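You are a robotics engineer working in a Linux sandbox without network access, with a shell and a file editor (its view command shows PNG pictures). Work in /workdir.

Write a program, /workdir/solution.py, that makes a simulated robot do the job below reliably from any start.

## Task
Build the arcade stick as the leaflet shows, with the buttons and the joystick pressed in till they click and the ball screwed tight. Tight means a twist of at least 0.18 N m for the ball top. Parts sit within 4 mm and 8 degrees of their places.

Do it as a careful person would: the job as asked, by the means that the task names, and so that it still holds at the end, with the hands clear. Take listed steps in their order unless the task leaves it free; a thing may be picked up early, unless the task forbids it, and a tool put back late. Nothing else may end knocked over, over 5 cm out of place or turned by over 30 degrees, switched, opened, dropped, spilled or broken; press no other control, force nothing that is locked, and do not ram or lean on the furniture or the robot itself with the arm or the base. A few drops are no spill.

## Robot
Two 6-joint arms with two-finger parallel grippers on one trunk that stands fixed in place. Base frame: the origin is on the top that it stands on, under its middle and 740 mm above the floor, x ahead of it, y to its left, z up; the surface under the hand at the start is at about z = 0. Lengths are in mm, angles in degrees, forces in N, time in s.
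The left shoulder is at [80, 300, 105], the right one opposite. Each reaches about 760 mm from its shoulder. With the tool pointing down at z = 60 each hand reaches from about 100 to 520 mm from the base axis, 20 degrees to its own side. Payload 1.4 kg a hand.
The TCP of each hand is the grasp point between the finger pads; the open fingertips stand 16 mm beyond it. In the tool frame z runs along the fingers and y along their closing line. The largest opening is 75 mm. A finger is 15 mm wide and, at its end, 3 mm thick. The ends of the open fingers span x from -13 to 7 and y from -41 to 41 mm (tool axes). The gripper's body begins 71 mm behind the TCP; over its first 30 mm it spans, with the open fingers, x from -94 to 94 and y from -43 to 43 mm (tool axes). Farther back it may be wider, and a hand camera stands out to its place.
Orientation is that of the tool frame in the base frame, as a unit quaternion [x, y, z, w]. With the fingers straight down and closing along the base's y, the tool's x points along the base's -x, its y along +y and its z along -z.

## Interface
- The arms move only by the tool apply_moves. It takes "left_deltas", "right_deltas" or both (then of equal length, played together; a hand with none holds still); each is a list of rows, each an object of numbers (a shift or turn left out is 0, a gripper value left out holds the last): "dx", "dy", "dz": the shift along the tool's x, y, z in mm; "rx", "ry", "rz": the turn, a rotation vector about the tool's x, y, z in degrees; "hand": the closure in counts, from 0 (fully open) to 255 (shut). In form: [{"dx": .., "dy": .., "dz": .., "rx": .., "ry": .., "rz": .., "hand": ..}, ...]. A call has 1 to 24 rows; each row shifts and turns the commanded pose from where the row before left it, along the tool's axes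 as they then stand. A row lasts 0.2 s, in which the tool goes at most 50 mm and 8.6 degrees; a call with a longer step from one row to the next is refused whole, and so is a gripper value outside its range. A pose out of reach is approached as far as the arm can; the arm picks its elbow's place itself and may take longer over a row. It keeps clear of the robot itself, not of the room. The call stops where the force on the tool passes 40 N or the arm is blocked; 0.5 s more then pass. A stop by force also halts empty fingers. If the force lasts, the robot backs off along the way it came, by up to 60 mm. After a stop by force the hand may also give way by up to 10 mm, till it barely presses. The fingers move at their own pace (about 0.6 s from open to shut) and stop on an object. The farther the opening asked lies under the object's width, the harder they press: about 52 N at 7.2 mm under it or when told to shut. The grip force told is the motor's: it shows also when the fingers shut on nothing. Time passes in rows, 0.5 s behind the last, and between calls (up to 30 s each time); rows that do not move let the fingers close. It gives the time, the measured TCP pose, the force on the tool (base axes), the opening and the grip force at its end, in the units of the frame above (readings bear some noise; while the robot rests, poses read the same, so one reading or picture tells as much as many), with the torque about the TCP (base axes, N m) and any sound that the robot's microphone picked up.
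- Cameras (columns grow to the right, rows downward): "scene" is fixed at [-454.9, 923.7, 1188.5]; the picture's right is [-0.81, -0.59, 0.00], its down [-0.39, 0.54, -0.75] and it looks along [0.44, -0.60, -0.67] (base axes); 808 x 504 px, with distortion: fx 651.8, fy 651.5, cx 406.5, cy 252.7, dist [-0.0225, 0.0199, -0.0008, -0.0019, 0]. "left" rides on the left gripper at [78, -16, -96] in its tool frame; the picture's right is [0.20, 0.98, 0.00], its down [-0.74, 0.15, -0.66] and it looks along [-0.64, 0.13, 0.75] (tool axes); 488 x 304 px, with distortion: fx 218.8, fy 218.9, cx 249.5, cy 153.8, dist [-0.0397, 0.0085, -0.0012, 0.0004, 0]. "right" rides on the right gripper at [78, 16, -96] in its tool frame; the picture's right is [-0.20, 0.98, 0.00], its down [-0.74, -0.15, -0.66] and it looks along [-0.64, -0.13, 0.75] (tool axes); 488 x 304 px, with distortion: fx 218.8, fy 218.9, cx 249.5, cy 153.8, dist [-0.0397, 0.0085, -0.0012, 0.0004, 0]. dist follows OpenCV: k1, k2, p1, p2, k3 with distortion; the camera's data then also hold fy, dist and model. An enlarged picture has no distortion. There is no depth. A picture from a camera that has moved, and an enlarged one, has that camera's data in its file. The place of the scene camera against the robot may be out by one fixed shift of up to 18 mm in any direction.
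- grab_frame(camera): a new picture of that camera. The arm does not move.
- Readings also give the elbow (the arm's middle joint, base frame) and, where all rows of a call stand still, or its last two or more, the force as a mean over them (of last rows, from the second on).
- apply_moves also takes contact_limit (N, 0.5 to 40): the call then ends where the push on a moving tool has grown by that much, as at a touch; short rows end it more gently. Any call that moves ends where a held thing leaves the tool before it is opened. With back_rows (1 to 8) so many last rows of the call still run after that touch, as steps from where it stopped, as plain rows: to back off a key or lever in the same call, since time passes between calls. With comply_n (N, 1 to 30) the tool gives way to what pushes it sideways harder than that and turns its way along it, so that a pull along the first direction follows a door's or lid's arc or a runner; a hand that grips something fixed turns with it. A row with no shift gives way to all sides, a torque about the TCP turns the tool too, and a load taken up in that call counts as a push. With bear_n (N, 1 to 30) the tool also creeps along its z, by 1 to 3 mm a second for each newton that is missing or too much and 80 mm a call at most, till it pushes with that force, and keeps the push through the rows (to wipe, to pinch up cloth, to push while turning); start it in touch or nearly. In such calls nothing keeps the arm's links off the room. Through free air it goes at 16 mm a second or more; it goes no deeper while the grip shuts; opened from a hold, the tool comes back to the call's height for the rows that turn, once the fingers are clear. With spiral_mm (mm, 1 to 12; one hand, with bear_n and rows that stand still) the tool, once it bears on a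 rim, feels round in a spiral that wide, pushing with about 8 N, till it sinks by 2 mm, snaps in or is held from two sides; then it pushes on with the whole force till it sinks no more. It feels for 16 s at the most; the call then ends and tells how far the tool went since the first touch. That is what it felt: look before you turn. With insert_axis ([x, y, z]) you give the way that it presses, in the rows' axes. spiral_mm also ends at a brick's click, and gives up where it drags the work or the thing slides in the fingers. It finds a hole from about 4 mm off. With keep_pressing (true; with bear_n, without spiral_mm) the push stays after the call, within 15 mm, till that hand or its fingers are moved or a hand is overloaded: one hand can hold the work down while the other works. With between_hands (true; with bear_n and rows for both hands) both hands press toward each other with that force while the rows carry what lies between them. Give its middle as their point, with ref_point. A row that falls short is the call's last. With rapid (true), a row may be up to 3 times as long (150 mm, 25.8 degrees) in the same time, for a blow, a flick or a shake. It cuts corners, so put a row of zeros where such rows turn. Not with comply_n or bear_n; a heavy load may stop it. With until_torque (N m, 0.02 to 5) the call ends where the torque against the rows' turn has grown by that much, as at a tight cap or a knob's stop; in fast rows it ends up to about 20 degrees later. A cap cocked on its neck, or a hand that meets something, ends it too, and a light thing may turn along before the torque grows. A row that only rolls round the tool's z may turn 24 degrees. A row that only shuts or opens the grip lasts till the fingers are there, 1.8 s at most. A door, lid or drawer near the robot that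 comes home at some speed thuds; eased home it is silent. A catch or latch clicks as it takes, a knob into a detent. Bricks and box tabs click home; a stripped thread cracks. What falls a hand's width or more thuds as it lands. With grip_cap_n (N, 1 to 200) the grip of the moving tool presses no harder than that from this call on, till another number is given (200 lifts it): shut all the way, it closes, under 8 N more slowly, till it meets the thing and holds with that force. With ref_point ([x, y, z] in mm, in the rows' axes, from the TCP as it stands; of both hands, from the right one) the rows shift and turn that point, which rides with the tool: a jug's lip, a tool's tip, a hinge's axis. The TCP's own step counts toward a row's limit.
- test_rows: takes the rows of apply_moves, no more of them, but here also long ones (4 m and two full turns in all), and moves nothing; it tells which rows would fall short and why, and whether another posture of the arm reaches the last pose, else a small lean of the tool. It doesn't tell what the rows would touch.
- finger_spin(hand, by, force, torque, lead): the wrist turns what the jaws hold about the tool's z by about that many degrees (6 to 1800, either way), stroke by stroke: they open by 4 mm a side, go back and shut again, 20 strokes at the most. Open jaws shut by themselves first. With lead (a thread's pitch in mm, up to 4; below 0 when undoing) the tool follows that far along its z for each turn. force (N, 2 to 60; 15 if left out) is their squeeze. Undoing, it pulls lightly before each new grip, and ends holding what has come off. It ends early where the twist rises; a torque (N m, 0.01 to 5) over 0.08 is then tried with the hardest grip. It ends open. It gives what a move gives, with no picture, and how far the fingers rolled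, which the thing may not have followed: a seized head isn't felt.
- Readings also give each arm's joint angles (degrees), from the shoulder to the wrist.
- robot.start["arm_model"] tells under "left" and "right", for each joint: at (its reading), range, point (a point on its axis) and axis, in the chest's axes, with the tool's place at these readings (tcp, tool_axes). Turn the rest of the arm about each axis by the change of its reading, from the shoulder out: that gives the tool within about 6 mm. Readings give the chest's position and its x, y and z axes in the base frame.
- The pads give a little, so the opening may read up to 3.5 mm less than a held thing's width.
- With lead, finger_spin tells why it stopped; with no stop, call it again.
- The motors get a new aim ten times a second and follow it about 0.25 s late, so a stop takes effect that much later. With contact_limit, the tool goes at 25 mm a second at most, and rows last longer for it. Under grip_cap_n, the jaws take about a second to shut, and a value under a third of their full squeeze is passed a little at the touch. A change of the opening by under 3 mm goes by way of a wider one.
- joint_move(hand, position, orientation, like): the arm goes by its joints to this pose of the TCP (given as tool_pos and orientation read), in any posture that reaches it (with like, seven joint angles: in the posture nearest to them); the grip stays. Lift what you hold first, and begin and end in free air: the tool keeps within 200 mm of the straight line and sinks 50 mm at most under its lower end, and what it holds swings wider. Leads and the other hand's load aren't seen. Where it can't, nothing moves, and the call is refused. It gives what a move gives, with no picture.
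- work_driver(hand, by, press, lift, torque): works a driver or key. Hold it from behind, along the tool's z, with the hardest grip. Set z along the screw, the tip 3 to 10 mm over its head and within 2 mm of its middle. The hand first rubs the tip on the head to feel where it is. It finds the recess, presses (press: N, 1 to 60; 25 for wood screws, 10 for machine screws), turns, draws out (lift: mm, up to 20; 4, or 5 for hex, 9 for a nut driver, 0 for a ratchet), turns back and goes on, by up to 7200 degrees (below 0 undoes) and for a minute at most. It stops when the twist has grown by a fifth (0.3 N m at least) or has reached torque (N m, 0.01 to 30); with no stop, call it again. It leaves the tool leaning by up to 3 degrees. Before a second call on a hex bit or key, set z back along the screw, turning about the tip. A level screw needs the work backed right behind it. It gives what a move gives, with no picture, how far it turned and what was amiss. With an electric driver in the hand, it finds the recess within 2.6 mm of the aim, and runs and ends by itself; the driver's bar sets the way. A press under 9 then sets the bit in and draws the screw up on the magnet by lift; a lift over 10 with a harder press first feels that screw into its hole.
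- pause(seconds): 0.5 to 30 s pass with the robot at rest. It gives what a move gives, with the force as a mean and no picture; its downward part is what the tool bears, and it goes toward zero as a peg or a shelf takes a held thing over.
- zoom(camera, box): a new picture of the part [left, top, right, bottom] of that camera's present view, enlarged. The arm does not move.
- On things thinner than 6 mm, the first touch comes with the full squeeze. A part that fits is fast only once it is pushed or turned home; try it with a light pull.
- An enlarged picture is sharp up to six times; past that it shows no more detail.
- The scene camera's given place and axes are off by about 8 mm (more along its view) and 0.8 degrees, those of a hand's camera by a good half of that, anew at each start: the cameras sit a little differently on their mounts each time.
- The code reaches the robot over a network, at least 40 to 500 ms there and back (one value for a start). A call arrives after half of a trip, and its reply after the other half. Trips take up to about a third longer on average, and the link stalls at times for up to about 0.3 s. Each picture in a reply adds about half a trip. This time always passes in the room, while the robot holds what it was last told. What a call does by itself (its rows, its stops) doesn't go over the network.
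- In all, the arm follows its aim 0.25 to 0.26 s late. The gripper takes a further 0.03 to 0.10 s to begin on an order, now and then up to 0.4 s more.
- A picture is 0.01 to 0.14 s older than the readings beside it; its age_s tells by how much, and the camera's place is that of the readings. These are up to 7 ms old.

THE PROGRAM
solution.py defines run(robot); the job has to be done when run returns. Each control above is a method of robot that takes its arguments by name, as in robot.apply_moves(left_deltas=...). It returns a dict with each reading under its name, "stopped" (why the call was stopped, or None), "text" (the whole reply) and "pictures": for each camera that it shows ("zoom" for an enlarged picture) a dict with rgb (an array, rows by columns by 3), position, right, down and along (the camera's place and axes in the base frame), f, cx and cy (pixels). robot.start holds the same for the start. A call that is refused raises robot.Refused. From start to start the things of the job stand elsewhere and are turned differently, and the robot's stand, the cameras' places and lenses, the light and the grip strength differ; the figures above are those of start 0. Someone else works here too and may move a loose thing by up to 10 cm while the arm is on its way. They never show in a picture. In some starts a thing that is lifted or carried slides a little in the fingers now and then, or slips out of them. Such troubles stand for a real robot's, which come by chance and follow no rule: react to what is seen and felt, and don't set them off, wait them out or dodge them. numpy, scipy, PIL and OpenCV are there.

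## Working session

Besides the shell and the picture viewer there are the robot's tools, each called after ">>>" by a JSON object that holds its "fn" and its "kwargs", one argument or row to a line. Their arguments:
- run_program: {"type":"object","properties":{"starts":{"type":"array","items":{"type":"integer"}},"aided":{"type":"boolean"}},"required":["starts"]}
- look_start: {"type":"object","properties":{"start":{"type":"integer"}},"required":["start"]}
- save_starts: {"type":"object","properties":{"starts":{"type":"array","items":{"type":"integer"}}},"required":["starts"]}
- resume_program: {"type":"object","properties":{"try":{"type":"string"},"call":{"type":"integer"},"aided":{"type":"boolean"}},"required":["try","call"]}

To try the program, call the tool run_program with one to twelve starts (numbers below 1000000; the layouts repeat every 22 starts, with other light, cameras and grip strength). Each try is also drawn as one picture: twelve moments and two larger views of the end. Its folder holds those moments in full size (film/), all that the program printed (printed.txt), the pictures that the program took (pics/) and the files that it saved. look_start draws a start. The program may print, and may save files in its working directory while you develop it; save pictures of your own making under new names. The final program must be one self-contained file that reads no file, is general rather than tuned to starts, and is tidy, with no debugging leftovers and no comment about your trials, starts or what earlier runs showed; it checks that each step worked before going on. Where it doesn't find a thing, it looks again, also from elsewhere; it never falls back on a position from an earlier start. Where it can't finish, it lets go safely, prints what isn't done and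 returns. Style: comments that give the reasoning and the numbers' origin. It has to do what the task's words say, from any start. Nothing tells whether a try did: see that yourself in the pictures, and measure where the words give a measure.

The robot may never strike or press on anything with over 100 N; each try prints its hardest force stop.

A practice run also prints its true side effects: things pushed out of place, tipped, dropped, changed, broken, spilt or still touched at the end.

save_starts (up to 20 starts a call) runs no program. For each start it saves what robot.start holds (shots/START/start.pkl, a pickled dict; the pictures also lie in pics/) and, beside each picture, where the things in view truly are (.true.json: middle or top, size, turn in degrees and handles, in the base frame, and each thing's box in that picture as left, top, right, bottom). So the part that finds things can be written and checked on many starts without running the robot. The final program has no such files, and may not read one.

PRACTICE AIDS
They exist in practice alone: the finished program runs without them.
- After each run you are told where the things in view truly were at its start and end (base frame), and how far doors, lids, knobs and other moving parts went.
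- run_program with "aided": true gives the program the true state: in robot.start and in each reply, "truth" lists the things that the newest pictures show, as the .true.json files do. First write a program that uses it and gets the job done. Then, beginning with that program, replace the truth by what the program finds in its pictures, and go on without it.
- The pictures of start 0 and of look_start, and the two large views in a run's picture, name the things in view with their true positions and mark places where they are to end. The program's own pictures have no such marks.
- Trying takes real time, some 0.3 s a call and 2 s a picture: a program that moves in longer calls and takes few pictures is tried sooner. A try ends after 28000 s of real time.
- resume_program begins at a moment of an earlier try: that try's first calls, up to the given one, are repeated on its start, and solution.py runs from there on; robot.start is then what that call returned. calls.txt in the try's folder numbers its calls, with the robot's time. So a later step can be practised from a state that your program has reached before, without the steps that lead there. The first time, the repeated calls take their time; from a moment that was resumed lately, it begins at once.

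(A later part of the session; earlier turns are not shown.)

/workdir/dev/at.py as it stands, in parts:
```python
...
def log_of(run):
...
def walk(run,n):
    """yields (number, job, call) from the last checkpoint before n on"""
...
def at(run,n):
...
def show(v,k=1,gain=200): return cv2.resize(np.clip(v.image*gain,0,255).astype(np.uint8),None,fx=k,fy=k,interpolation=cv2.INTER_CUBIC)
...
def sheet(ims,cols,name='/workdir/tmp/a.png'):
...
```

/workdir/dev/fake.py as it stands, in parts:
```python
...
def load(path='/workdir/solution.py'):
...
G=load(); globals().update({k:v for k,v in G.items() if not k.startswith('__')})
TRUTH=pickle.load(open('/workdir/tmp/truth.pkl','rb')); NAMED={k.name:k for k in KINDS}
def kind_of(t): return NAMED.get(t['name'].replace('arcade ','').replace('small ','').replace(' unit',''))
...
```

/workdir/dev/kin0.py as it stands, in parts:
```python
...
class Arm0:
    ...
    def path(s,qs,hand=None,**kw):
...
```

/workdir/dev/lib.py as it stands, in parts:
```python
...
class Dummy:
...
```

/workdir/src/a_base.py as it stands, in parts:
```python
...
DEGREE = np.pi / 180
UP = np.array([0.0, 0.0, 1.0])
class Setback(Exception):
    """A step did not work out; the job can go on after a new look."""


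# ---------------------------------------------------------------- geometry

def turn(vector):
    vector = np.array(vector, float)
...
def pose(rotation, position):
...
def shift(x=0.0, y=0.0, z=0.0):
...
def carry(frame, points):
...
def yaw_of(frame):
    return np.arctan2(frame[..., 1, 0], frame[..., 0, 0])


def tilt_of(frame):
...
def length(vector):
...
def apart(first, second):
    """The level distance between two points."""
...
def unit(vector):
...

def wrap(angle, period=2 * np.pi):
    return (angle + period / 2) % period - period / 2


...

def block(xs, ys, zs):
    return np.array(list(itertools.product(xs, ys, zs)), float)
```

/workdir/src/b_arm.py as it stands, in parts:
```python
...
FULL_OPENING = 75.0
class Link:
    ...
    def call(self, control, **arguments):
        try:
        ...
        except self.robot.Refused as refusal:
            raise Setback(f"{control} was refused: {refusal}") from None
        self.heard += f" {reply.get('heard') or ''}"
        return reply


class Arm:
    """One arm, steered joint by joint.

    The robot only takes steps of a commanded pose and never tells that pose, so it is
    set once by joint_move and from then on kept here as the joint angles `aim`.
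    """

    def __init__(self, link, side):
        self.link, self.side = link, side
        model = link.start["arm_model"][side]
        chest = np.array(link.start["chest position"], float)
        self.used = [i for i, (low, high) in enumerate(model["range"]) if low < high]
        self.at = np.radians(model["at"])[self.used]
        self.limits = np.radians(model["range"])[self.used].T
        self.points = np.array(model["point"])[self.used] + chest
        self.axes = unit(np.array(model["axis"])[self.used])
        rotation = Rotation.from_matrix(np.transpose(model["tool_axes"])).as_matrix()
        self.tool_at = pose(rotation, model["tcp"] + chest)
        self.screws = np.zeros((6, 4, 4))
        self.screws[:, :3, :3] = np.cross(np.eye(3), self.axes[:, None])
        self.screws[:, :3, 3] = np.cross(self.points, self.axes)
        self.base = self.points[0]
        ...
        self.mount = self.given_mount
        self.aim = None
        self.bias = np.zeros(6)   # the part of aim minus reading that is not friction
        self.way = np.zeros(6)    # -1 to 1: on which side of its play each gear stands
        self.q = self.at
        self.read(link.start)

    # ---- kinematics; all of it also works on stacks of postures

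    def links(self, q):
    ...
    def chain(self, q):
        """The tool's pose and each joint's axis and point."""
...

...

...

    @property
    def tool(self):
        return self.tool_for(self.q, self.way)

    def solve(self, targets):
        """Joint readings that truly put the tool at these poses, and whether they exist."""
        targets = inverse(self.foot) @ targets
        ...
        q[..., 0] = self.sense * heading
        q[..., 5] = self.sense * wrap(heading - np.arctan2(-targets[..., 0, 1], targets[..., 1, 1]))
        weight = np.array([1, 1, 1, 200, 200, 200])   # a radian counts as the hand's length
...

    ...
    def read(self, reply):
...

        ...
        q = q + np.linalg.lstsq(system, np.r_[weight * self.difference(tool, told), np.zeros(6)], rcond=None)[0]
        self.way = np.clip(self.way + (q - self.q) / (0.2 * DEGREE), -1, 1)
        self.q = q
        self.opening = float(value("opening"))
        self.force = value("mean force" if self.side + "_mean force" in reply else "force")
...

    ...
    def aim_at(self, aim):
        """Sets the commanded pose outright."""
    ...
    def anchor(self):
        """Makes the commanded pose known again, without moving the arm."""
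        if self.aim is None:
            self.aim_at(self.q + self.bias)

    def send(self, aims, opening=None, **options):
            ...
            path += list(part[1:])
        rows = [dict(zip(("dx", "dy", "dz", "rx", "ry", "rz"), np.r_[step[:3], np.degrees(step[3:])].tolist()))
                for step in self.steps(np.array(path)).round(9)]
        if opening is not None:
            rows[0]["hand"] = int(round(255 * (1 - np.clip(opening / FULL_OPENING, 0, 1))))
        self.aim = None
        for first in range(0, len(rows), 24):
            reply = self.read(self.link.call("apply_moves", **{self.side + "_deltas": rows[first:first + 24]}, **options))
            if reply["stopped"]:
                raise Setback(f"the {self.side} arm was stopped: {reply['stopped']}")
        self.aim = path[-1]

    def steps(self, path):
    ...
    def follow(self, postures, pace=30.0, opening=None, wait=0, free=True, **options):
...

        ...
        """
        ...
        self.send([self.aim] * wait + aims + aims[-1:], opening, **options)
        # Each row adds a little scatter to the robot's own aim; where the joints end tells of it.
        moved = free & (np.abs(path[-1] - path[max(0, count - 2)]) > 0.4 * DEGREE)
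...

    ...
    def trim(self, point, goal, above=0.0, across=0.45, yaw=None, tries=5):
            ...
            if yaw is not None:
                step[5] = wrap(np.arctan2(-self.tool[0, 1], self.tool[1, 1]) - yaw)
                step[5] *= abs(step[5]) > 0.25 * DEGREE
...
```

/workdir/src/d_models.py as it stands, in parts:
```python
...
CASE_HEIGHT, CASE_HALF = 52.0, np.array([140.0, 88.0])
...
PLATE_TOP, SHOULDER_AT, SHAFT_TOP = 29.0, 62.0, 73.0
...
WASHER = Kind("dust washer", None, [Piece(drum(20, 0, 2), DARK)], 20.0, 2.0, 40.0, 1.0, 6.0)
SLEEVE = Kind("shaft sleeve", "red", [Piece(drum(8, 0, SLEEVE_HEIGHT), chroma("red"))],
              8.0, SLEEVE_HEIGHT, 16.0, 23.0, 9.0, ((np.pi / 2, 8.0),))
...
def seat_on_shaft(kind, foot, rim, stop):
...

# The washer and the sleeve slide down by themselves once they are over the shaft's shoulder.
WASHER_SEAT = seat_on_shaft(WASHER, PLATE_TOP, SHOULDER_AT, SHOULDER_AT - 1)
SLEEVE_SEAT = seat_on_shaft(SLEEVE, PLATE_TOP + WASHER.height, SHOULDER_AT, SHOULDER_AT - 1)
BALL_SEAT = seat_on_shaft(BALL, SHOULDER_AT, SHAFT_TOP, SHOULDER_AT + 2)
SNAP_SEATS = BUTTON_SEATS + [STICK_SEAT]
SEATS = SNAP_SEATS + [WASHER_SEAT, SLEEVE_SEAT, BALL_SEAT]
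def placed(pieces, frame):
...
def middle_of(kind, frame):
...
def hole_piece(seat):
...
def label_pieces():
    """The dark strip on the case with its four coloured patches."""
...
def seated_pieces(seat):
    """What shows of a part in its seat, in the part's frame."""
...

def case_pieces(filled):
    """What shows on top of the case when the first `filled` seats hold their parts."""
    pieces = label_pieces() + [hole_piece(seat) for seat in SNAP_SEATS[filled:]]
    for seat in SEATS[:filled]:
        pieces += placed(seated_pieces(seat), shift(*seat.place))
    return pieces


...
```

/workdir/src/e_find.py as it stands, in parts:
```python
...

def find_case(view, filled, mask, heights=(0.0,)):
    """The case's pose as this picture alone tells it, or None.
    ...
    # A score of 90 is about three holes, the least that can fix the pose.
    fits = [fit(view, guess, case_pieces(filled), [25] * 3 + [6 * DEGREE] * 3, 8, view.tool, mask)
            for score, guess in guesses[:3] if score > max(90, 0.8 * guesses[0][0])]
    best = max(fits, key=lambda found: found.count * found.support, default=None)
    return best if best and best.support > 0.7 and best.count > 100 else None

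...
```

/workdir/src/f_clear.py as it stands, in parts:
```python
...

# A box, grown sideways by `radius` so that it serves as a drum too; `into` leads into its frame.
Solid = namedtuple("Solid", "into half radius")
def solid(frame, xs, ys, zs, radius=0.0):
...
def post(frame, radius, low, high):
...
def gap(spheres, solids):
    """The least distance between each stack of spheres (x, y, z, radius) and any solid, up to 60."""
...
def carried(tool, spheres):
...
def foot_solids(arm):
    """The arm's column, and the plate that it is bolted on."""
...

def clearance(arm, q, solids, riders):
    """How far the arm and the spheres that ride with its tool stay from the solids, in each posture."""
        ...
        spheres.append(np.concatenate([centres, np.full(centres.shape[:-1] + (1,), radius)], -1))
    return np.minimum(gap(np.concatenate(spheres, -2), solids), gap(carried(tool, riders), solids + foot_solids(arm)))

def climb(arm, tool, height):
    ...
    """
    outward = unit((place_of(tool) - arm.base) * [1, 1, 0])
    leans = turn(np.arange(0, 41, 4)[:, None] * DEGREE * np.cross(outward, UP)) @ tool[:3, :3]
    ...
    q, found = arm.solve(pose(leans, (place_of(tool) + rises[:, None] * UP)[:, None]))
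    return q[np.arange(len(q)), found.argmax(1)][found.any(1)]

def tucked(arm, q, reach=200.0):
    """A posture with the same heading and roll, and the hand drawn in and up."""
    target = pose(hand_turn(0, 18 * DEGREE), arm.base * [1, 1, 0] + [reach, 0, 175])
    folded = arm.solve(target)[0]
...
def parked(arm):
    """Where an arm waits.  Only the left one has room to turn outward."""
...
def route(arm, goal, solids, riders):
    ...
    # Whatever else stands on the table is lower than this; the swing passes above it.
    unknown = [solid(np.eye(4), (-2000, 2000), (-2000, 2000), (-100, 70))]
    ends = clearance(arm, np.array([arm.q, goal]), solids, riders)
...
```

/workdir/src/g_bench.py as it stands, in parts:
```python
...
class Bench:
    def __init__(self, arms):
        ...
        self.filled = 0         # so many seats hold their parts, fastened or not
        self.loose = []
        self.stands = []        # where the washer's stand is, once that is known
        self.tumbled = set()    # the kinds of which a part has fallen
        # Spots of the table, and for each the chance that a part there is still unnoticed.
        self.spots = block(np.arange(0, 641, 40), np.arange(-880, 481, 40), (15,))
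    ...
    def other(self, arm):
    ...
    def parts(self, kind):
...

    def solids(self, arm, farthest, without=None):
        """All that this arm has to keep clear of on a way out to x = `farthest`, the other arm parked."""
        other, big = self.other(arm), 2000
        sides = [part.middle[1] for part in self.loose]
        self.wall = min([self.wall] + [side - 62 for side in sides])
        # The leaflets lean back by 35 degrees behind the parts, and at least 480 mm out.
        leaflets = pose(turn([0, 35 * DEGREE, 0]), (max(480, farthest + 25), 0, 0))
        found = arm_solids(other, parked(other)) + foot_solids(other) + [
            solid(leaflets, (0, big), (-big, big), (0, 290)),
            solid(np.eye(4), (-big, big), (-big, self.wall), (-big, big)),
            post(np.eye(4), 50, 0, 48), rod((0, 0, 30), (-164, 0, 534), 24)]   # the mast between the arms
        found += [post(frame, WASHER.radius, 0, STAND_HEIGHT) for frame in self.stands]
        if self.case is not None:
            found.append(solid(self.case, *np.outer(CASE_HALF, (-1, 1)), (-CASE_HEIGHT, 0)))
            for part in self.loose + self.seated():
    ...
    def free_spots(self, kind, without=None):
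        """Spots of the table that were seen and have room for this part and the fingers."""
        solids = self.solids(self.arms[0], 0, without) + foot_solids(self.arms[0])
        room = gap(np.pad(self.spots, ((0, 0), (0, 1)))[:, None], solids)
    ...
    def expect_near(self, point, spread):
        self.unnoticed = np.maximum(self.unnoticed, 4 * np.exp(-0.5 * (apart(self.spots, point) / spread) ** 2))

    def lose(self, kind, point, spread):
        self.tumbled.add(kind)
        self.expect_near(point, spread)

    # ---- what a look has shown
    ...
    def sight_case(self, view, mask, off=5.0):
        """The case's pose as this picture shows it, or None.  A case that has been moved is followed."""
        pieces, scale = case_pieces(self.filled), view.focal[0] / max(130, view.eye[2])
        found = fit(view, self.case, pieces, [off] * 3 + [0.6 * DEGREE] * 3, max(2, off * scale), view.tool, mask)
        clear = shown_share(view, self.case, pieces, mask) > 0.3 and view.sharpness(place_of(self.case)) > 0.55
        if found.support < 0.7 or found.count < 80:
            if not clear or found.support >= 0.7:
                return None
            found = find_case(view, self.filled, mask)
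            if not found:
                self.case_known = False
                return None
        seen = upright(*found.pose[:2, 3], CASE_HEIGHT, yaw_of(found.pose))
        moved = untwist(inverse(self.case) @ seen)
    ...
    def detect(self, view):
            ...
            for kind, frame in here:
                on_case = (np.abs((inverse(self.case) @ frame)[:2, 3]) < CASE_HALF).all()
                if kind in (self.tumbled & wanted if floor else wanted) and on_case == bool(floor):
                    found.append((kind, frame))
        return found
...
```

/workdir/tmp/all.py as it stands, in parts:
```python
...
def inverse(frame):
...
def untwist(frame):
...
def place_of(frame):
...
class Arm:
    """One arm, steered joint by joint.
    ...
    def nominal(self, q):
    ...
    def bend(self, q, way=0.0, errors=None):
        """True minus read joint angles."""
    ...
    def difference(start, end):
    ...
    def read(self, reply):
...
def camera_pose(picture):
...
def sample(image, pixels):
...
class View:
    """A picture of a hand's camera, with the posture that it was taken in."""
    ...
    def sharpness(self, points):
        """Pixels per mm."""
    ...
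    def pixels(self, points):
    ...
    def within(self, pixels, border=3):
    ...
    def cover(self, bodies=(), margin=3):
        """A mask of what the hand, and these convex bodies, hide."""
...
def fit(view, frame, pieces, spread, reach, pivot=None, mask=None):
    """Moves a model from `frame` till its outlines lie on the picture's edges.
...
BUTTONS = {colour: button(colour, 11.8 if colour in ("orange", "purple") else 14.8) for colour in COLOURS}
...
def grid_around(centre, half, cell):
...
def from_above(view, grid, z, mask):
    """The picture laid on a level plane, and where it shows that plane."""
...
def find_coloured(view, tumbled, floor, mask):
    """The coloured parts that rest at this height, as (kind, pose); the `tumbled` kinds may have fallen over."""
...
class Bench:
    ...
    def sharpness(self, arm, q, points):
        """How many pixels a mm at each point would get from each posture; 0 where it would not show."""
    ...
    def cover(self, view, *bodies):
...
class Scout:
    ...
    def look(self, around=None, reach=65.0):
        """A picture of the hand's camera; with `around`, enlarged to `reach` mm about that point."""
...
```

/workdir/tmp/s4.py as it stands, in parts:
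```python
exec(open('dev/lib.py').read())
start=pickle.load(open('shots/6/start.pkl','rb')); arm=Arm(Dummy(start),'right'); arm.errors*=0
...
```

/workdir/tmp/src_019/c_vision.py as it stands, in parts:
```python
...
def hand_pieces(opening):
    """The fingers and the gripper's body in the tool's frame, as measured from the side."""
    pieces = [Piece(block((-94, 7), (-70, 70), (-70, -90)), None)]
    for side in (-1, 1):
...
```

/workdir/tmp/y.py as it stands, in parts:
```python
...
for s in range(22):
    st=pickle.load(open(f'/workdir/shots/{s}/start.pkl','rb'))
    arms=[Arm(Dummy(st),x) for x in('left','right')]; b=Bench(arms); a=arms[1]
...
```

View /workdir/tmp/a.png

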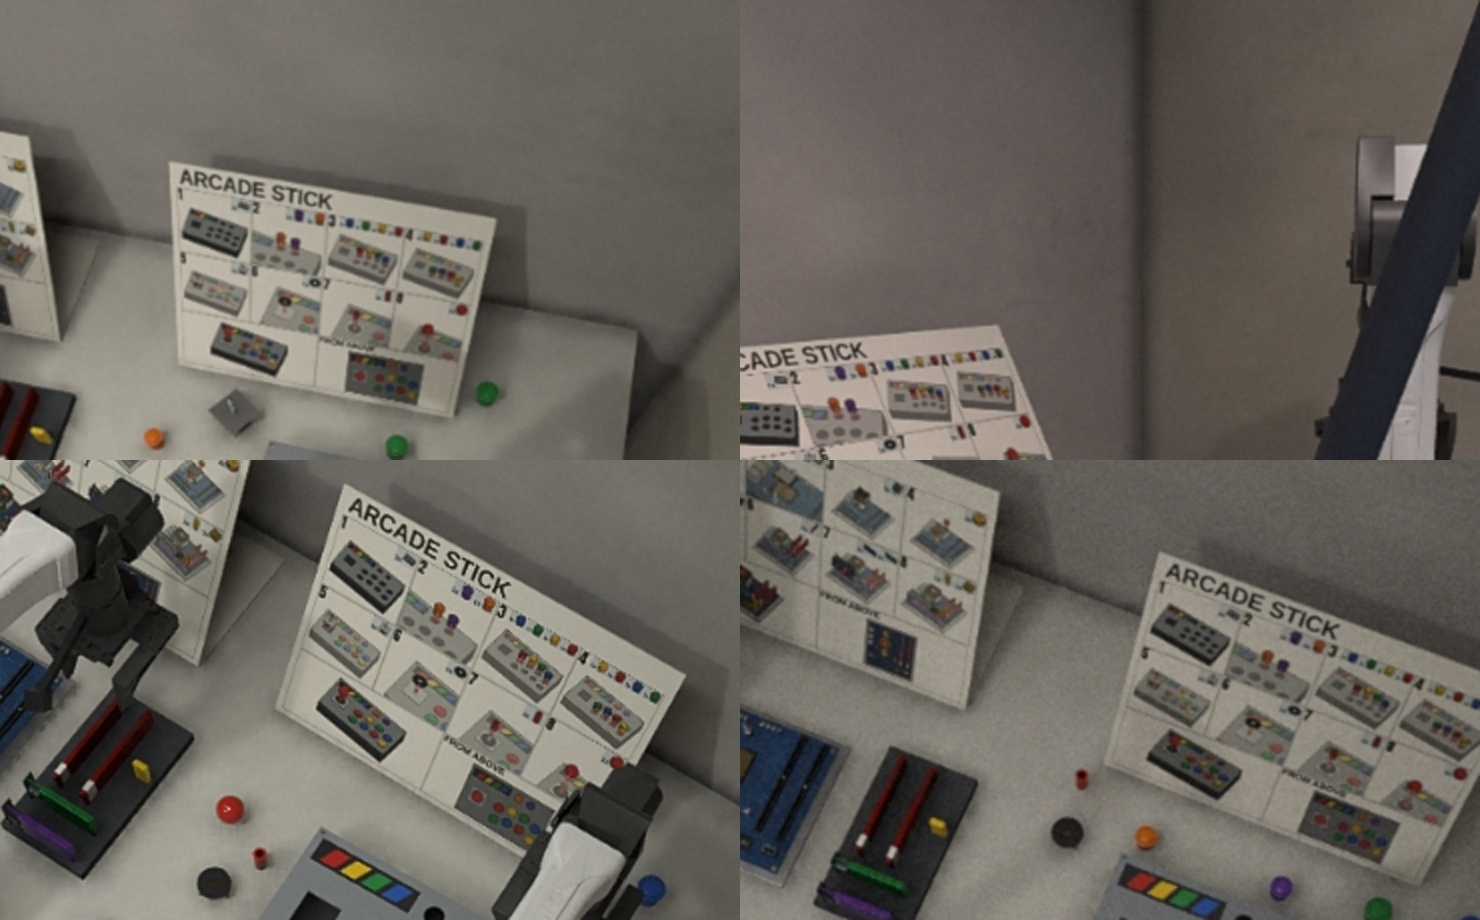

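```bash
cd /workdir && sed -n '108,125p' runs/022_start53/printed.txt | cut -c1-200; python3 dev/lg.py 022_start53 216 236 | cut -c1-170; python3 - <<'E'
exec(open('dev/at.py').read())
for n in (218,219,233,234):
    job,v,t=at('022_start53',n)
    if v is None: continue
    g=[x for x in t if 'green' in x['name'] and x['centre'][0]>500]
    if not g: continue
    K=BUTTONS['green']; c=np.array(g[0]['centre'])
    fs=find_coloured(v,set(),0,v.cover())
    for k,f in fs:
        if k is K and f[0,3]>500:
            fr=fit(v,f,K.pieces,[20,20,20,1e-2,1e-2,1e-4],3)
            print(n,'true',c,'plane',place_of(f),'free',place_of(fr.pose),round(fr.support,2),'sharp',v.sharpness(place_of(f)).round(2),'tool',place_of(v.tool),np.sqrt(np.diag(inverse(fr.information)))[:3])
E
```

```text
 400.4 [215] --- green button right 9.1 False [ 562.6 -494.2   15. ] pitch 26
 404.9 [218] seen [ 9.1 -2.2  0. ] 2.1
 423.4 [230] gripped [ 9.3 -5.9 -2.7 -1.  -5.9  1.6] 0.0 F [-2.3  0.4  3.8]
The green button: the fingers closed to 0.0 mm.
 423.4 [230] SETBACK
 426.2 [231] --- green button right 9.2 False [ 571.7 -496.4   15. ] pitch 26
The green button: it is not where it was.
 429.4 [234] SETBACK
 434.6 [235] --- green button right 9.0 False [ 552.8 -504.8   15. ] pitch 26
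 437.4 [238] seen [-2.2 -0.3  0. ] 2.1
 456.0 [250] gripped [ 1.1 -1.5 -2.5 -0.6  0.7  0. ] 32.0 F [ 2.8 -1.7  0.3]
Traceback (most recent call last):
  File "solution.py", line 2160, in run
    real_run(robot)
    ~~~~~~~~^^^^^^^
  File "solution.py", line 2070, in run
    undone = Job(robot).build()
  File "solution.py", line 1744, in build
216 apply r 404.9 14 [ 572.7 -500.6  103. ] [-23.3  58.5  23.6  71.2  78.6 -19.9] F [ 3.6 -1.2  0.7] o 52.0  
217 grab_frame
218 zoom
219 apply r 409.5 10 [ 590.2 -499.4   69.2] [-23.1  51.6  46.   51.2  76.5 -20.1] F [-1.3 -2.2  7.2] o 52.0  
220 joint r 410.6  [ 583.2 -500.2   54. ] [-23.9  48.   56.4  43.6  74.8 -20.5] F [ 1.5 -1.9  3.3] o 52.0  
221 pause r 411.9  [ 584.1 -501.    54.1] [-23.9  47.9  56.8  43.1  74.7 -20.8] F [ 0.9 -2.1  3.9] o 52.0  
222 joint r 412.9  [ 584.1 -500.5   52.1] [-23.9  48.   57.1  42.8  74.8 -20.8] F [-6.3  1.5  5.8] o 52.0  
223 pause r 414.2  [ 584.2 -500.6   51.9] [-23.9  48.   57.1  42.7  74.8 -20.8] F [-6.4  0.   6.8] o 52.0  
224 joint r 415.2  [ 584.4 -500.8   51.8] [-23.9  48.   57.1  42.7  74.8 -20.9] F [-6.3 -0.4  7.4] o 52.0  
225 pause r 416.5  [ 584.5 -500.9   51.7] [-23.9  48.   57.1  42.6  74.8 -21. ] F [-7.   0.6  8. ] o 52.0  
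226 joint r 417.5  [ 584.3 -501.    51.2] [-23.9  48.   57.2  42.5  74.7 -21.1] F [-11.5   2.3   6.8] o 52.0  
227 pause r 418.8  [ 584.9 -501.    51.3] [-23.9  48.1  57.   42.5  74.6 -21.1] F [-10.4   2.1   6.7] o 52.0  
228 joint r 419.7  [ 585.4 -501.1   51.5] [-23.9  48.2  57.   42.5  74.6 -21.1] F [-7.   0.6  7.6] o 52.0  
229 pause r 421.0  [ 586.  -501.4   52. ] [-23.9  48.2  57.   42.3  74.5 -21.1] F [-6.6  2.   7.9] o 52.0  
230 apply r 423.4 6 [ 594.3 -508.6   38.3] [-23.7  50.   57.   39.2  76.2 -21.4] F [-0.1  0.1  3.1] o 0.0  
231 apply r 426.2 9 [ 593.7 -509.9   50.8] [-23.7  51.1  51.8  44.3  76.8 -21.1] F [-5.7  1.2 -1.3] o 9.9  
232 apply r 429.4 8 [ 585.4 -500.6   88.9] [-22.4  53.3  37.9  58.8  79.9 -19.7] F [ 5.6 -2.8  1.2] o 51.7  
233 grab_frame
234 zoom
235 apply r 434.6 12 [ 586.4 -501.7   99.4] [-22.5  50.3  41.9  55.5  79.9 -19.4] F [ 6.  -2.6  1. ] o 61.5  
236 apply r 437.4 6 [ 564.8 -510.4   91.7] [-24.2  54.5  33.9  65.6  79.3 -21. ] F [ 4.6 -2.5  0.9] o 51.7  
218 true [ 577. -493.   15.] plane [ 571.72 -496.41    0.  ] free [ 569.33 -496.04    2.57] 0.99 sharp 2.15 tool [ 557.15 -494.96   94.07] [0.38 0.08 0.43]
233 true [ 567. -504.   15.] plane [ 552.75 -504.76    0.  ] free [ 554.95 -505.3    -2.84] 1.0 sharp 1.35 tool [ 568.98 -496.44   79.01] [0.56 0.19 0.67]
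234 true [ 567. -504.   15.] plane [ 552.75 -504.79   -0.  ] free [ 554.29 -505.14   -2.04] 0.98 sharp 2.11 tool [ 568.98 -496.44   79.01] [0.3  0.1  0.38]
```

```bash
cd /workdir && python3 - <<'E'
exec(open('dev/at.py').read())
ims=[]
for n in (217,233,237):
    job,v,t=at('022_start53',n)
    print(n,[x['centre'] for x in t if 'green' in x['name']], np.degrees(v.q), v.way, np.degrees(v.arm.bend(v.q,v.way)))
    ims.append(show(v))
top=[]
for n in (217,233,237):
    job,v,t=at('022_start53',n)
    g=grid_around((560,-470),120,0.5)[::-1,::-1]
    im,seen=from_above(v,g,0,v.cover()); im=np.clip(im*200,0,255).astype(np.uint8)
    for k in range(0,481,40): im[k,:]=im[k,:]//2+100; im[:,k]=im[:,k]//2+100
    top.append(im)
print(np.degrees(job.arms[1].errors), untwist(job.arms[1].foot))
sheet(ims+top,3)
E
```

```text
217 [[350.0, -283.0, 45.0], [577.0, -493.0, 15.0]] [-23.26  58.48  23.63  71.25  78.61 -19.88] [-1.  1. -1. -1. -1. -1.] [ 0.67  0.47  0.69  3.01  2.43 -0.7 ]
233 [[350.0, -283.0, 45.0], [567.0, -504.0, 15.0]] [-22.38  53.28  37.91  58.83  79.89 -19.69] [ 1.  1. -1.  1.  1.  1.] [ 0.43  0.47  0.72  2.97  2.28 -0.56]
237 [[350.0, -283.0, 45.0], [567.0, -504.0, 15.0]] [-24.24  54.43  33.89  65.62  79.27 -21.02] [-1.  1. -1.  1. -1. -1.] [ 0.67  0.47  0.7   2.93  2.43 -0.7 ]
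[[ 0.55 -0.17 -0.02  2.61  2.3  -0.63]
 [-0.    0.05  0.11  0.42  0.77  0.  ]
 [ 0.12  0.04  0.06  0.04  0.07 -0.07]] [-1.57  1.96  1.27  0.01 -0.01  0.  ]
```

View /workdir/tmp/a.png

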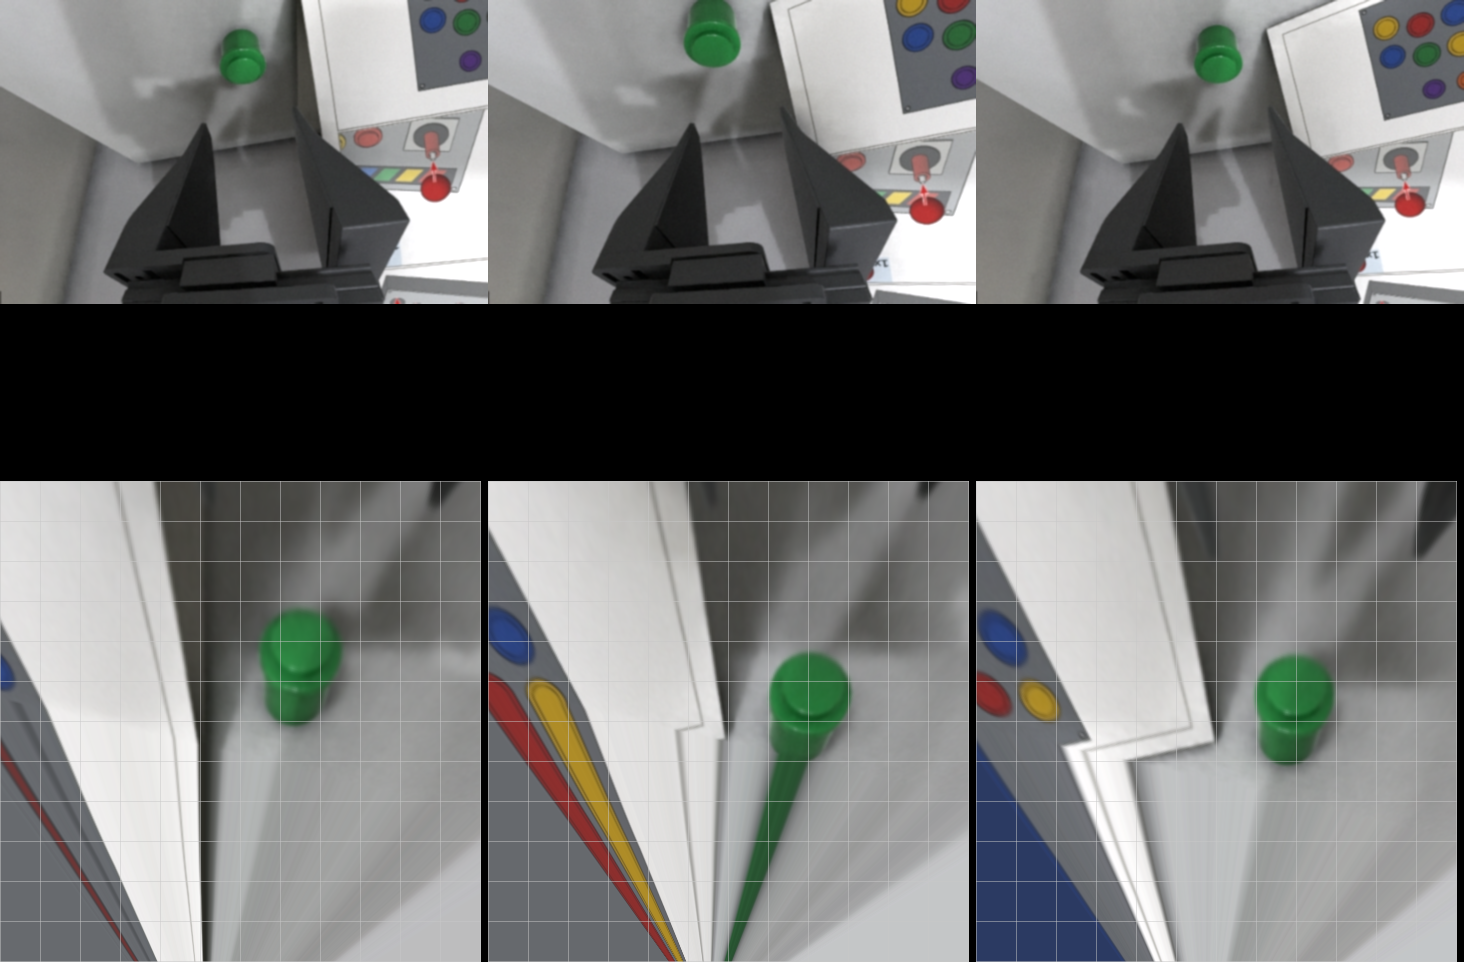

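```bash
cd /workdir && python3 - <<'E'
exec(open('dev/at.py').read())
import collections
for run in ('022_start53',):
    d,start,calls=log_of(run); out=[]
    for i,job,(name,k,rep) in walk(run,75):
        if name in('zoom','grab_frame'):
            p=list(rep['pictures'].values())[0]; arm=job.arms[k['camera']=='right']
            e=Arm.difference(arm.nominal(arm.q)@arm.given_mount,camera_pose(p))
            if name=='grab_frame': print(i,e*[1,1,1,57,57,57],np.degrees(arm.q[2]).round())
    print(calls[216][2].keys(), list(calls[216][2]['pictures'].values())[0].keys())
E
```

```text
81 [ 0.29 -0.08 -1.56 -0.    0.03  0.01] 95.0
98 [ 0.31 -0.28 -0.57 -0.07 -0.09  0.05] 71.0
106 [ 0.65 -0.1  -0.5   0.04 -0.13 -0.02] 116.0
124 [ 0.16 -0.44 -0.6  -0.06 -0.07  0.04] 112.0
133 [-0.16 -0.04 -0.36 -0.16 -0.06 -0.02] 108.0
141 [-0.44  0.37 -0.54 -0.09  0.05  0.07] 107.0
144 [-0.31  0.03 -0.46 -0.22 -0.01  0.14] 118.0
150 [ 0.59  0.48 -0.12  0.14  0.05  0.12] 114.0
155 [ 0.59  0.09 -0.35 -0.05  0.07 -0.01] 68.0
160 [ 0.25  0.1  -0.41  0.02 -0.1   0.01] 107.0
178 [ 0.12 -0.26 -0.32 -0.06 -0.14 -0.11] 64.0
184 [ 0.43 -0.32 -0.71  0.02 -0.08  0.04] 97.0
200 [ 0.51 -0.3  -0.47 -0.06 -0.16  0.02] 95.0
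205 [ 0.16  0.02 -0.15 -0.02  0.   -0.04] 85.0
217 [-0.19 -0.22 -2.41  0.1   0.34  0.13] 24.0
233 [ 0.5  -0.15 -0.44 -0.08 -0.16  0.07] 38.0
237 [ 0.87 -0.4   1.2  -0.19 -0.5   0.09] 34.0
253 [ 0.31  0.54 -0.34  0.11  0.04  0.02] 104.0
dict_keys(['stopped', 'text', 'taken', 'truth', 'pictures']) dict_keys(['position', 'right', 'down', 'along', 'f', 'cx', 'cy', 'fy', 'dist', 'model', 'age_s', 'rgb'])
```

```bash
cd /workdir && cat > tmp/lf.py <<'E'
exec(open('dev/lib.py').read())
T=pickle.load(open('tmp/truth.pkl','rb'))
ims=[]
for s in range(22):
    st=pickle.load(open(f'shots/{s}/start.pkl','rb')); p=st['pictures']['scene']; arm=Arm(Dummy(st),'right')
    v=View(p,arm); v.camera=camera_pose(p); v.eye=place_of(v.camera)
    xs=np.arange(700,330,-2.5); ys=np.arange(500,-725,-2.5)
    g=np.stack(np.meshgrid(xs,ys,indexing='ij'),-1); P=np.dstack([g,np.zeros(g.shape[:2])]); px=v.pixels(P)
    im=np.clip(sample(v.image,px)*190,0,255).astype(np.uint8)*v.within(px)[...,None].astype(np.uint8)
    for x in(400,500,600): im[int((700-x)/2.5),::3]=(0,0,255)
    for y in range(-600,401,200): im[::3,int((500-y)/2.5)]=(0,0,255) if y else (255,0,0)
    for t in T[s]:
        if t['centre'][0]>450: cv2.circle(im,(int((500-t['centre'][1])/2.5),int((700-t['centre'][0])/2.5)),7,(255,0,255),1)
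    c=[t for t in T[s] if 'case' in t['name']][0]
    cv2.putText(im,f"{s} case {c['centre'][0]:.0f},{c['centre'][1]:.0f}",(330,14),0,.45,(255,255,0),1); ims.append(np.pad(im,((0,3),(0,3),(0,0))))
ims+=[ims[0]*0]*2
cv2.imwrite('tmp/a.png',np.vstack([np.hstack(ims[i:i+3]) for i in range(0,24,3)])[...,::-1])
E
python3 tmp/lf.py
```

```text
(no output)
```

View /workdir/tmp/a.png

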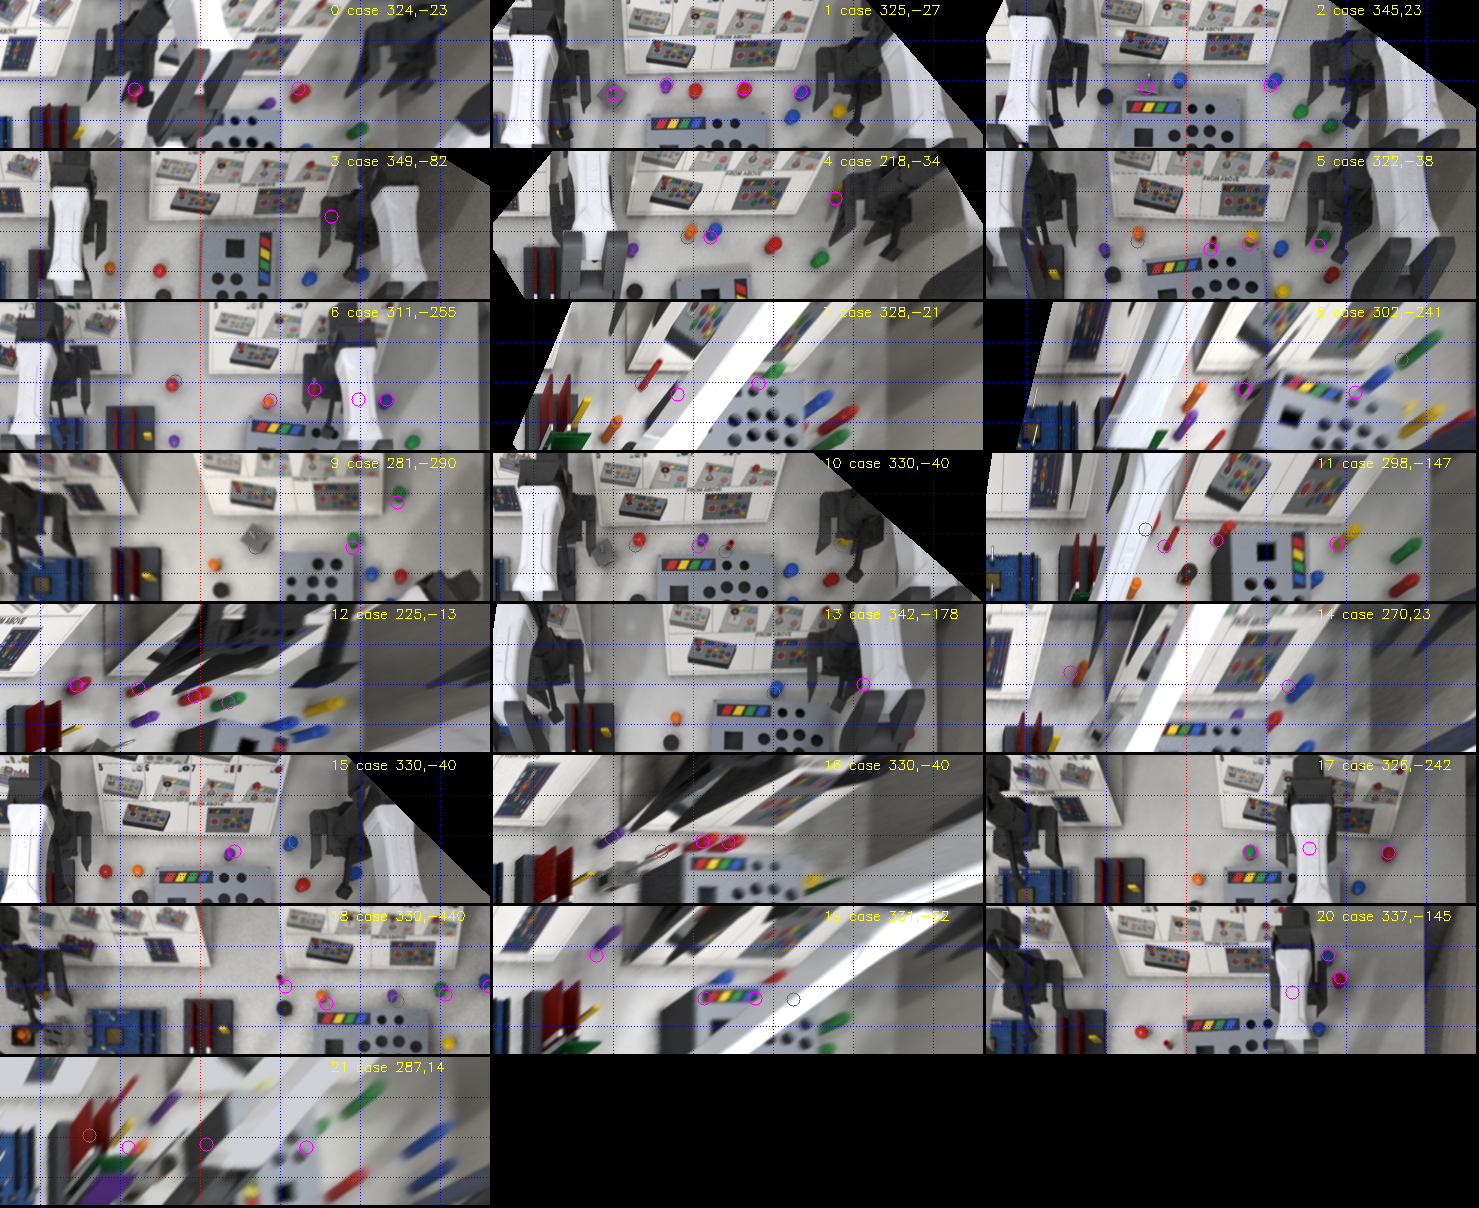

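```bash
cd /workdir && cp -r src tmp/src_022 && cat > tmp/ed.py <<'E'
def ed(f,*pairs):
    p='/workdir/'+f; s=open(p).read()
    for a,b in zip(pairs[::2],pairs[1::2]):
        assert s.count(a)==1,(f,s.count(a),a[:70])
        s=s.replace(a,b)
    open(p,'w').write(s)
def between(f,a,b,new):
    p='/workdir/'+f; s=open(p).read(); assert s.count(a)==1,(f,s.count(a),a); i=s.index(a); j=s.index(b,i) if b else len(s)
    open(p,'w').write(s[:i]+new+s[j:])
E
python3 - <<'E'
exec(open('/workdir/tmp/ed.py').read())
ed('src/a_base.py',
'''def block(xs, ys, zs):
    return np.array(list(itertools.product(xs, ys, zs)), float)''','''def block(*axes):
    return np.array(list(itertools.product(*axes)), float)''',
'''    return np.arctan2(frame[..., 1, 0], frame[..., 0, 0])''','''    """Told by the y axis, which stays level on a leaning hand and on a part that has fallen over."""
    return np.arctan2(-frame[..., 0, 1], frame[..., 1, 1])''',
'''after a new look."""
''','''after a new look."""


class Refusal(Setback):
    """The robot has refused a call, and nothing has moved."""
''',
'''def wrap(''','''def level(vector):
    return vector * np.array([1.0, 1.0, 0.0])


def wrap(''')
ed('src/b_arm.py',
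'''raise Setback(f"{control} was refused''','''raise Refusal(f"{control} was refused''',
'''wrap(heading - np.arctan2(-targets[..., 0, 1], targets[..., 1, 1]))''','''wrap(heading - yaw_of(targets))''',
'''step[5] = wrap(np.arctan2(-self.tool[0, 1], self.tool[1, 1]) - yaw)''','''step[5] = self.sense * wrap(yaw_of(self.tool) - yaw)''',
'''        self.way = np.clip(self.way + (q - self.q) / (0.2 * DEGREE), -1, 1)
        self.q = q
        self.opening''','''        self.arrive(q)
        self.opening''',
'''        return reply

    # ---- motion
''','''        return reply

    def read_picture(self, picture):
        """The arm creeps on by a mm or two after a move; a picture's data tell where it has got to."""
        tool, jacobian = self.jacobian(self.q)
        miss = self.difference(tool, camera_pose(picture) @ inverse(self.given_mount))
        self.arrive(self.q + np.linalg.solve(jacobian, miss))
        return picture

    def arrive(self, q):
        self.way = np.clip(self.way + (q - self.q) / (0.2 * DEGREE), -1, 1)
        self.q = q

    # ---- motion

    def move(self, control, **arguments):
        """Makes a call that moves the arm.  Till it has run to its end, the commanded pose is unknown."""
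        self.aim = None
        reply = self.read(self.link.call(control, **arguments))
        if reply["stopped"]:
            raise Setback(f"the {self.side} arm was stopped: {reply['stopped']}")
        if "out of reach" in reply["text"]:
            raise Setback(f"the {self.side} arm has fallen short")
''',
'''        self.aim = None
        reply = self.read(self.link.call(
            "joint_move", hand=self.side, position=place_of(target).tolist(),
            orientation=Rotation.from_matrix(target[:3, :3]).as_quat().tolist()))
        if reply["stopped"]:
            raise Setback(f"the {self.side} arm was stopped: {reply['stopped']}")
        self.aim = aim
''','''        self.move("joint_move", hand=self.side, position=place_of(target).tolist(),
                  orientation=Rotation.from_matrix(target[:3, :3]).as_quat().tolist())
        self.aim = aim
''',
'''        if self.aim is None:
            self.aim_at(self.q + self.bias)
''','''        if self.aim is not None:
            return
        try:
            self.aim_at(self.q + self.bias)
        except Refusal:
            # The arm stands at the edge of what the robot allows; a step toward the middle of its reach leaves it.
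            out = level(place_of(self.tool) - self.base)
            self.play(np.r_[12 * (np.sign(300 - length(out)) * unit(out) + UP) @ self.tool[:3, :3], 0, 0, 0][None])
            self.aim_at(self.q + self.bias)

    def play(self, steps, opening=None, **options):
        rows = [dict(zip(("dx", "dy", "dz", "rx", "ry", "rz"), np.r_[step[:3], np.degrees(step[3:])].tolist()))
                for step in steps.round(9)]
        if opening is not None:
            rows[0]["hand"] = int(round(255 * (1 - np.clip(opening / FULL_OPENING, 0, 1))))
        for first in range(0, len(rows), 24):
            self.move("apply_moves", **{self.side + "_deltas": rows[first:first + 24]}, **options)
''',
'''        rows = [dict(zip(("dx", "dy", "dz", "rx", "ry", "rz"), np.r_[step[:3], np.degrees(step[3:])].tolist()))
                for step in self.steps(np.array(path)).round(9)]
        if opening is not None:
            rows[0]["hand"] = int(round(255 * (1 - np.clip(opening / FULL_OPENING, 0, 1))))
        self.aim = None
        for first in range(0, len(rows), 24):
            reply = self.read(self.link.call("apply_moves", **{self.side + "_deltas": rows[first:first + 24]}, **options))
            if reply["stopped"]:
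                raise Setback(f"the {self.side} arm was stopped: {reply['stopped']}")
        self.aim = path[-1]
''','''        self.play(self.steps(np.array(path)), opening, **options)
        self.aim = path[-1]
''',
'''        # Each row adds a little scatter''','''        short = length(place_of(self.nominal(path[-1]) - self.nominal(self.q)))
        if free and short > 6: print("dev: short", round(short, 1), self.force, np.degrees(path[-1] - self.q))  # dev
        # Friction alone leaves up to about 8 mm.
        if free and short > 16:
            self.aim = None
            raise Setback(f"the {self.side} arm is held back")
        # Each row adds a little scatter''')
ed('src/c_vision.py','''block((-94, 7), (-70, 70), (-70, -90))''','''block((-94, 7), (-70, 70), (-64, -90))''')
ed('src/d_models.py',
'''# The washer and the sleeve slide down by themselves once they are over the shaft's shoulder.
WASHER_SEAT = seat_on_shaft(WASHER, PLATE_TOP, SHOULDER_AT, SHOULDER_AT - 1)
SLEEVE_SEAT = seat_on_shaft(SLEEVE, PLATE_TOP + WASHER.height, SHOULDER_AT, SHOULDER_AT - 1)
''','''# The washer falls the last 10 mm, since the fingertips reach below it.
WASHER_SEAT = seat_on_shaft(WASHER, PLATE_TOP, SHOULDER_AT, PLATE_TOP + 10)
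SLEEVE_SEAT = seat_on_shaft(SLEEVE, PLATE_TOP + WASHER.height, SHOULDER_AT, PLATE_TOP + 7)
''',
'''def case_pieces(filled):
    """What shows on top of the case when the first `filled` seats hold their parts."""
    pieces = label_pieces() + [hole_piece(seat) for seat in SNAP_SEATS[filled:]]
    for seat in SEATS[:filled]:
        pieces += placed(seated_pieces(seat), shift(*seat.place))
    return pieces
''','''def case_pieces(filled, done):
    """What shows on top of the case when the first `filled` seats hold their parts.

    A part that is not among the first `done` may still stand high, so it only counts for what it hides.
    """
    pieces = label_pieces() + [hole_piece(seat) for seat in SNAP_SEATS[filled:]]
    for number, seat in enumerate(SEATS[:filled]):
        pieces += [piece if number < done else piece._replace(tint=None)
                   for piece in placed(seated_pieces(seat), shift(*seat.place))]
    return pieces
''')
ed('src/e_find.py',
'''def find_case(view, filled, mask, heights=(0.0,)):''','''def find_case(view, filled, done, mask, heights=(0.0,)):''',
'''case_pieces(filled), [25]''','''case_pieces(filled, done), [25]''',
'''best.support > 0.7 and best.count > 100''','''best.support > 0.66 and best.count > 100''')
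ed('src/f_clear.py',
'''def clearance(arm, q, solids, riders):''','''def own_room(arm, q):
    """How far the robot's guard against meeting itself is from stopping the arm.

    That guard goes by the joints' readings and by rounded shapes.  These spheres (camera, body,
    fingers) and the foot's were fitted, to 5 mm, to where test_rows reports a meeting.
    """
    tool, _, points = arm.chain(q)
    spheres = carried(tool, np.array([(84, 1.25 * arm.given_mount[1, 3], -139, 25), (-42, 0, -78, 61),
                                      (0, 42, -62, 19), (0, -42, -62, 19), (3, 29, -2, 12), (3, -29, -2, 12)]))
    foot = shift(*arm.base[:2])
    centres, upper_arm = spheres[..., :3] - points[..., 1:2, :], points[..., 2:3, :] - points[..., 1:2, :]
    share = np.clip((centres * upper_arm).sum(-1) / length(upper_arm) ** 2, 0, 1)[..., None]
    return np.minimum(gap(spheres, [post(foot, 50, 0, 144), solid(foot, (-34, 34), (-103, 103), (0, 64))]),
                      (length(centres - share * upper_arm) - spheres[..., 3]).min(-1) - 42) - 7


def clearance(arm, q, solids, riders):''',
'''    return np.minimum(gap(np.concatenate(spheres, -2), solids), gap(carried(tool, riders), solids + foot_solids(arm)))''',
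'''    return np.minimum.reduce([gap(np.concatenate(spheres, -2), solids), own_room(arm, q),
                              gap(carried(tool, riders), solids + foot_solids(arm))])''',
'''unit((place_of(tool) - arm.base) * [1, 1, 0])''','''unit(level(place_of(tool) - arm.base))''',
'''    return q[np.arange(len(q)), found.argmax(1)][found.any(1)]''','''    found &= own_room(arm, q) > -2
    return q[np.arange(len(q)), found.argmax(1)][found.any(1)]''',
'''arm.base * [1, 1, 0] + [reach''','''level(arm.base) + [reach''')
ed('src/g_bench.py',
'''    @property
    def bodies(self):''','''    @property
    def fallen(self):
        return tilt_of(self.frame) > 45 * DEGREE

    @property
    def bodies(self):''',
'''        self.loose = []
''','''        self.done = 0           # so many of those have been made fast and checked
        self.loose = []
''',
'''        # Spots of the table,''','''        self.shunned = []       # arms and poses of their tools in which a step has failed
        self.looks_due = 8      # how many looks to spend on parts that are missing but not needed yet
        # Spots of the table,''',
'''    def solids(self, arm, farthest, without=None):
        """All that this arm has to keep clear of on a way out to x = `farthest`, the other arm parked."""
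''','''    def floor(self, point):
        """The height of what lies under a point: the table or the case."""
        return CASE_HEIGHT * (np.abs(carry(inverse(self.case), [point])[0, :2]) < CASE_HALF).all()

    def leaflets(self, out):
        """Where the leaflets may be, given that there is room for a part at the point `out`.

        They lean back by 35 degrees from at least 480 mm out, the arcade stick's behind its case.
        A part as far out stands 33 mm or more beside that one, and 70 beside the one on its left.
        """
        def board(x, *ys):
            return solid(pose(turn([0, 35 * DEGREE, 0]), (x, 0, 0)), (0, FAR), ys, (0, 290))

        if out[0] + 25 < 480:
            return [board(480, -FAR, FAR)]
        if out[1] < self.case[1, 3]:
            return [board(out[0] + 25, -FAR, FAR), board(480, out[1] + 33, FAR)]
        return [board(out[0] + 25, -FAR, FAR), board(480, -FAR, out[1] - 33), board(480, out[1] + 70, FAR)]

    def solids(self, arm, out=np.zeros(3), without=None):
        """All that this arm has to keep clear of on a way out to the point `out`, the other arm parked."""
''',
'''        other, big = self.other(arm), 2000
''','''        other = self.other(arm)
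''',
'''        # The leaflets lean back by 35 degrees behind the parts, and at least 480 mm out.
        leaflets = pose(turn([0, 35 * DEGREE, 0]), (max(480, farthest + 25), 0, 0))
''','',
'''foot_solids(other) + [
            solid(leaflets, (0, big), (-big, big), (0, 290)),
            solid(np.eye(4), (-big, big), (-big, self.wall), (-big, big)),
''','''foot_solids(other) + [
            solid(np.eye(4), (-FAR, FAR), (-FAR, self.wall), (-FAR, FAR)),
''',
'''        if self.case is not None:
            found.append(solid(self.case''','''        found += self.leaflets(out if self.case is not None else np.zeros(3))
        if self.case is not None:
            found.append(solid(self.case''',
'''self.solids(self.arms[0], 0, without)''','''self.solids(self.arms[0], without=without)''',
'''4 * np.exp(-0.5 * (apart(self.spots, point) / spread) ** 2))''','''4 / (1 + (apart(self.spots, point) / spread) ** 2) ** 1.5)''',
'''        self.tumbled.add(kind)
''','''        self.tumbled.add(kind)
        self.looks_due = 6
''',
'''case_pieces(self.filled), view''','''case_pieces(self.filled, self.done), view''',
'''        if found.support < 0.7 or found.count < 80:
            if not clear or found.support >= 0.7:
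                return None
            found = find_case(view, self.filled, mask)
            if not found:
                self.case_known = False
                return None
''','''        # Moved by one hole's pitch, a third of the case's outlines would still find an edge.
        if found.support < 0.6 or found.count < 80:
            if not clear or found.support >= 0.6:
                return None
            near, found = found.support > 0.45, find_case(view, self.filled, self.done, mask)
            if not found:
                self.case_known &= near
                return None
''',
'''                on_case = (np.abs((inverse(self.case) @ frame)[:2, 3]) < CASE_HALF).all()
                if kind in (self.tumbled & wanted if floor else wanted) and on_case == bool(floor):
''','''                if kind in (self.tumbled & wanted if floor else wanted) and self.floor(middle_of(kind, frame)) == floor:
''')
ed('src/f_clear.py','''# A box, grown''','''FAR = 2000.0
# A box, grown''','''(-2000, 2000), (-2000, 2000), (-100, 70)''','''(-FAR, FAR), (-FAR, FAR), (-FAR, 70)''')
E
```

```text
(no output)
```

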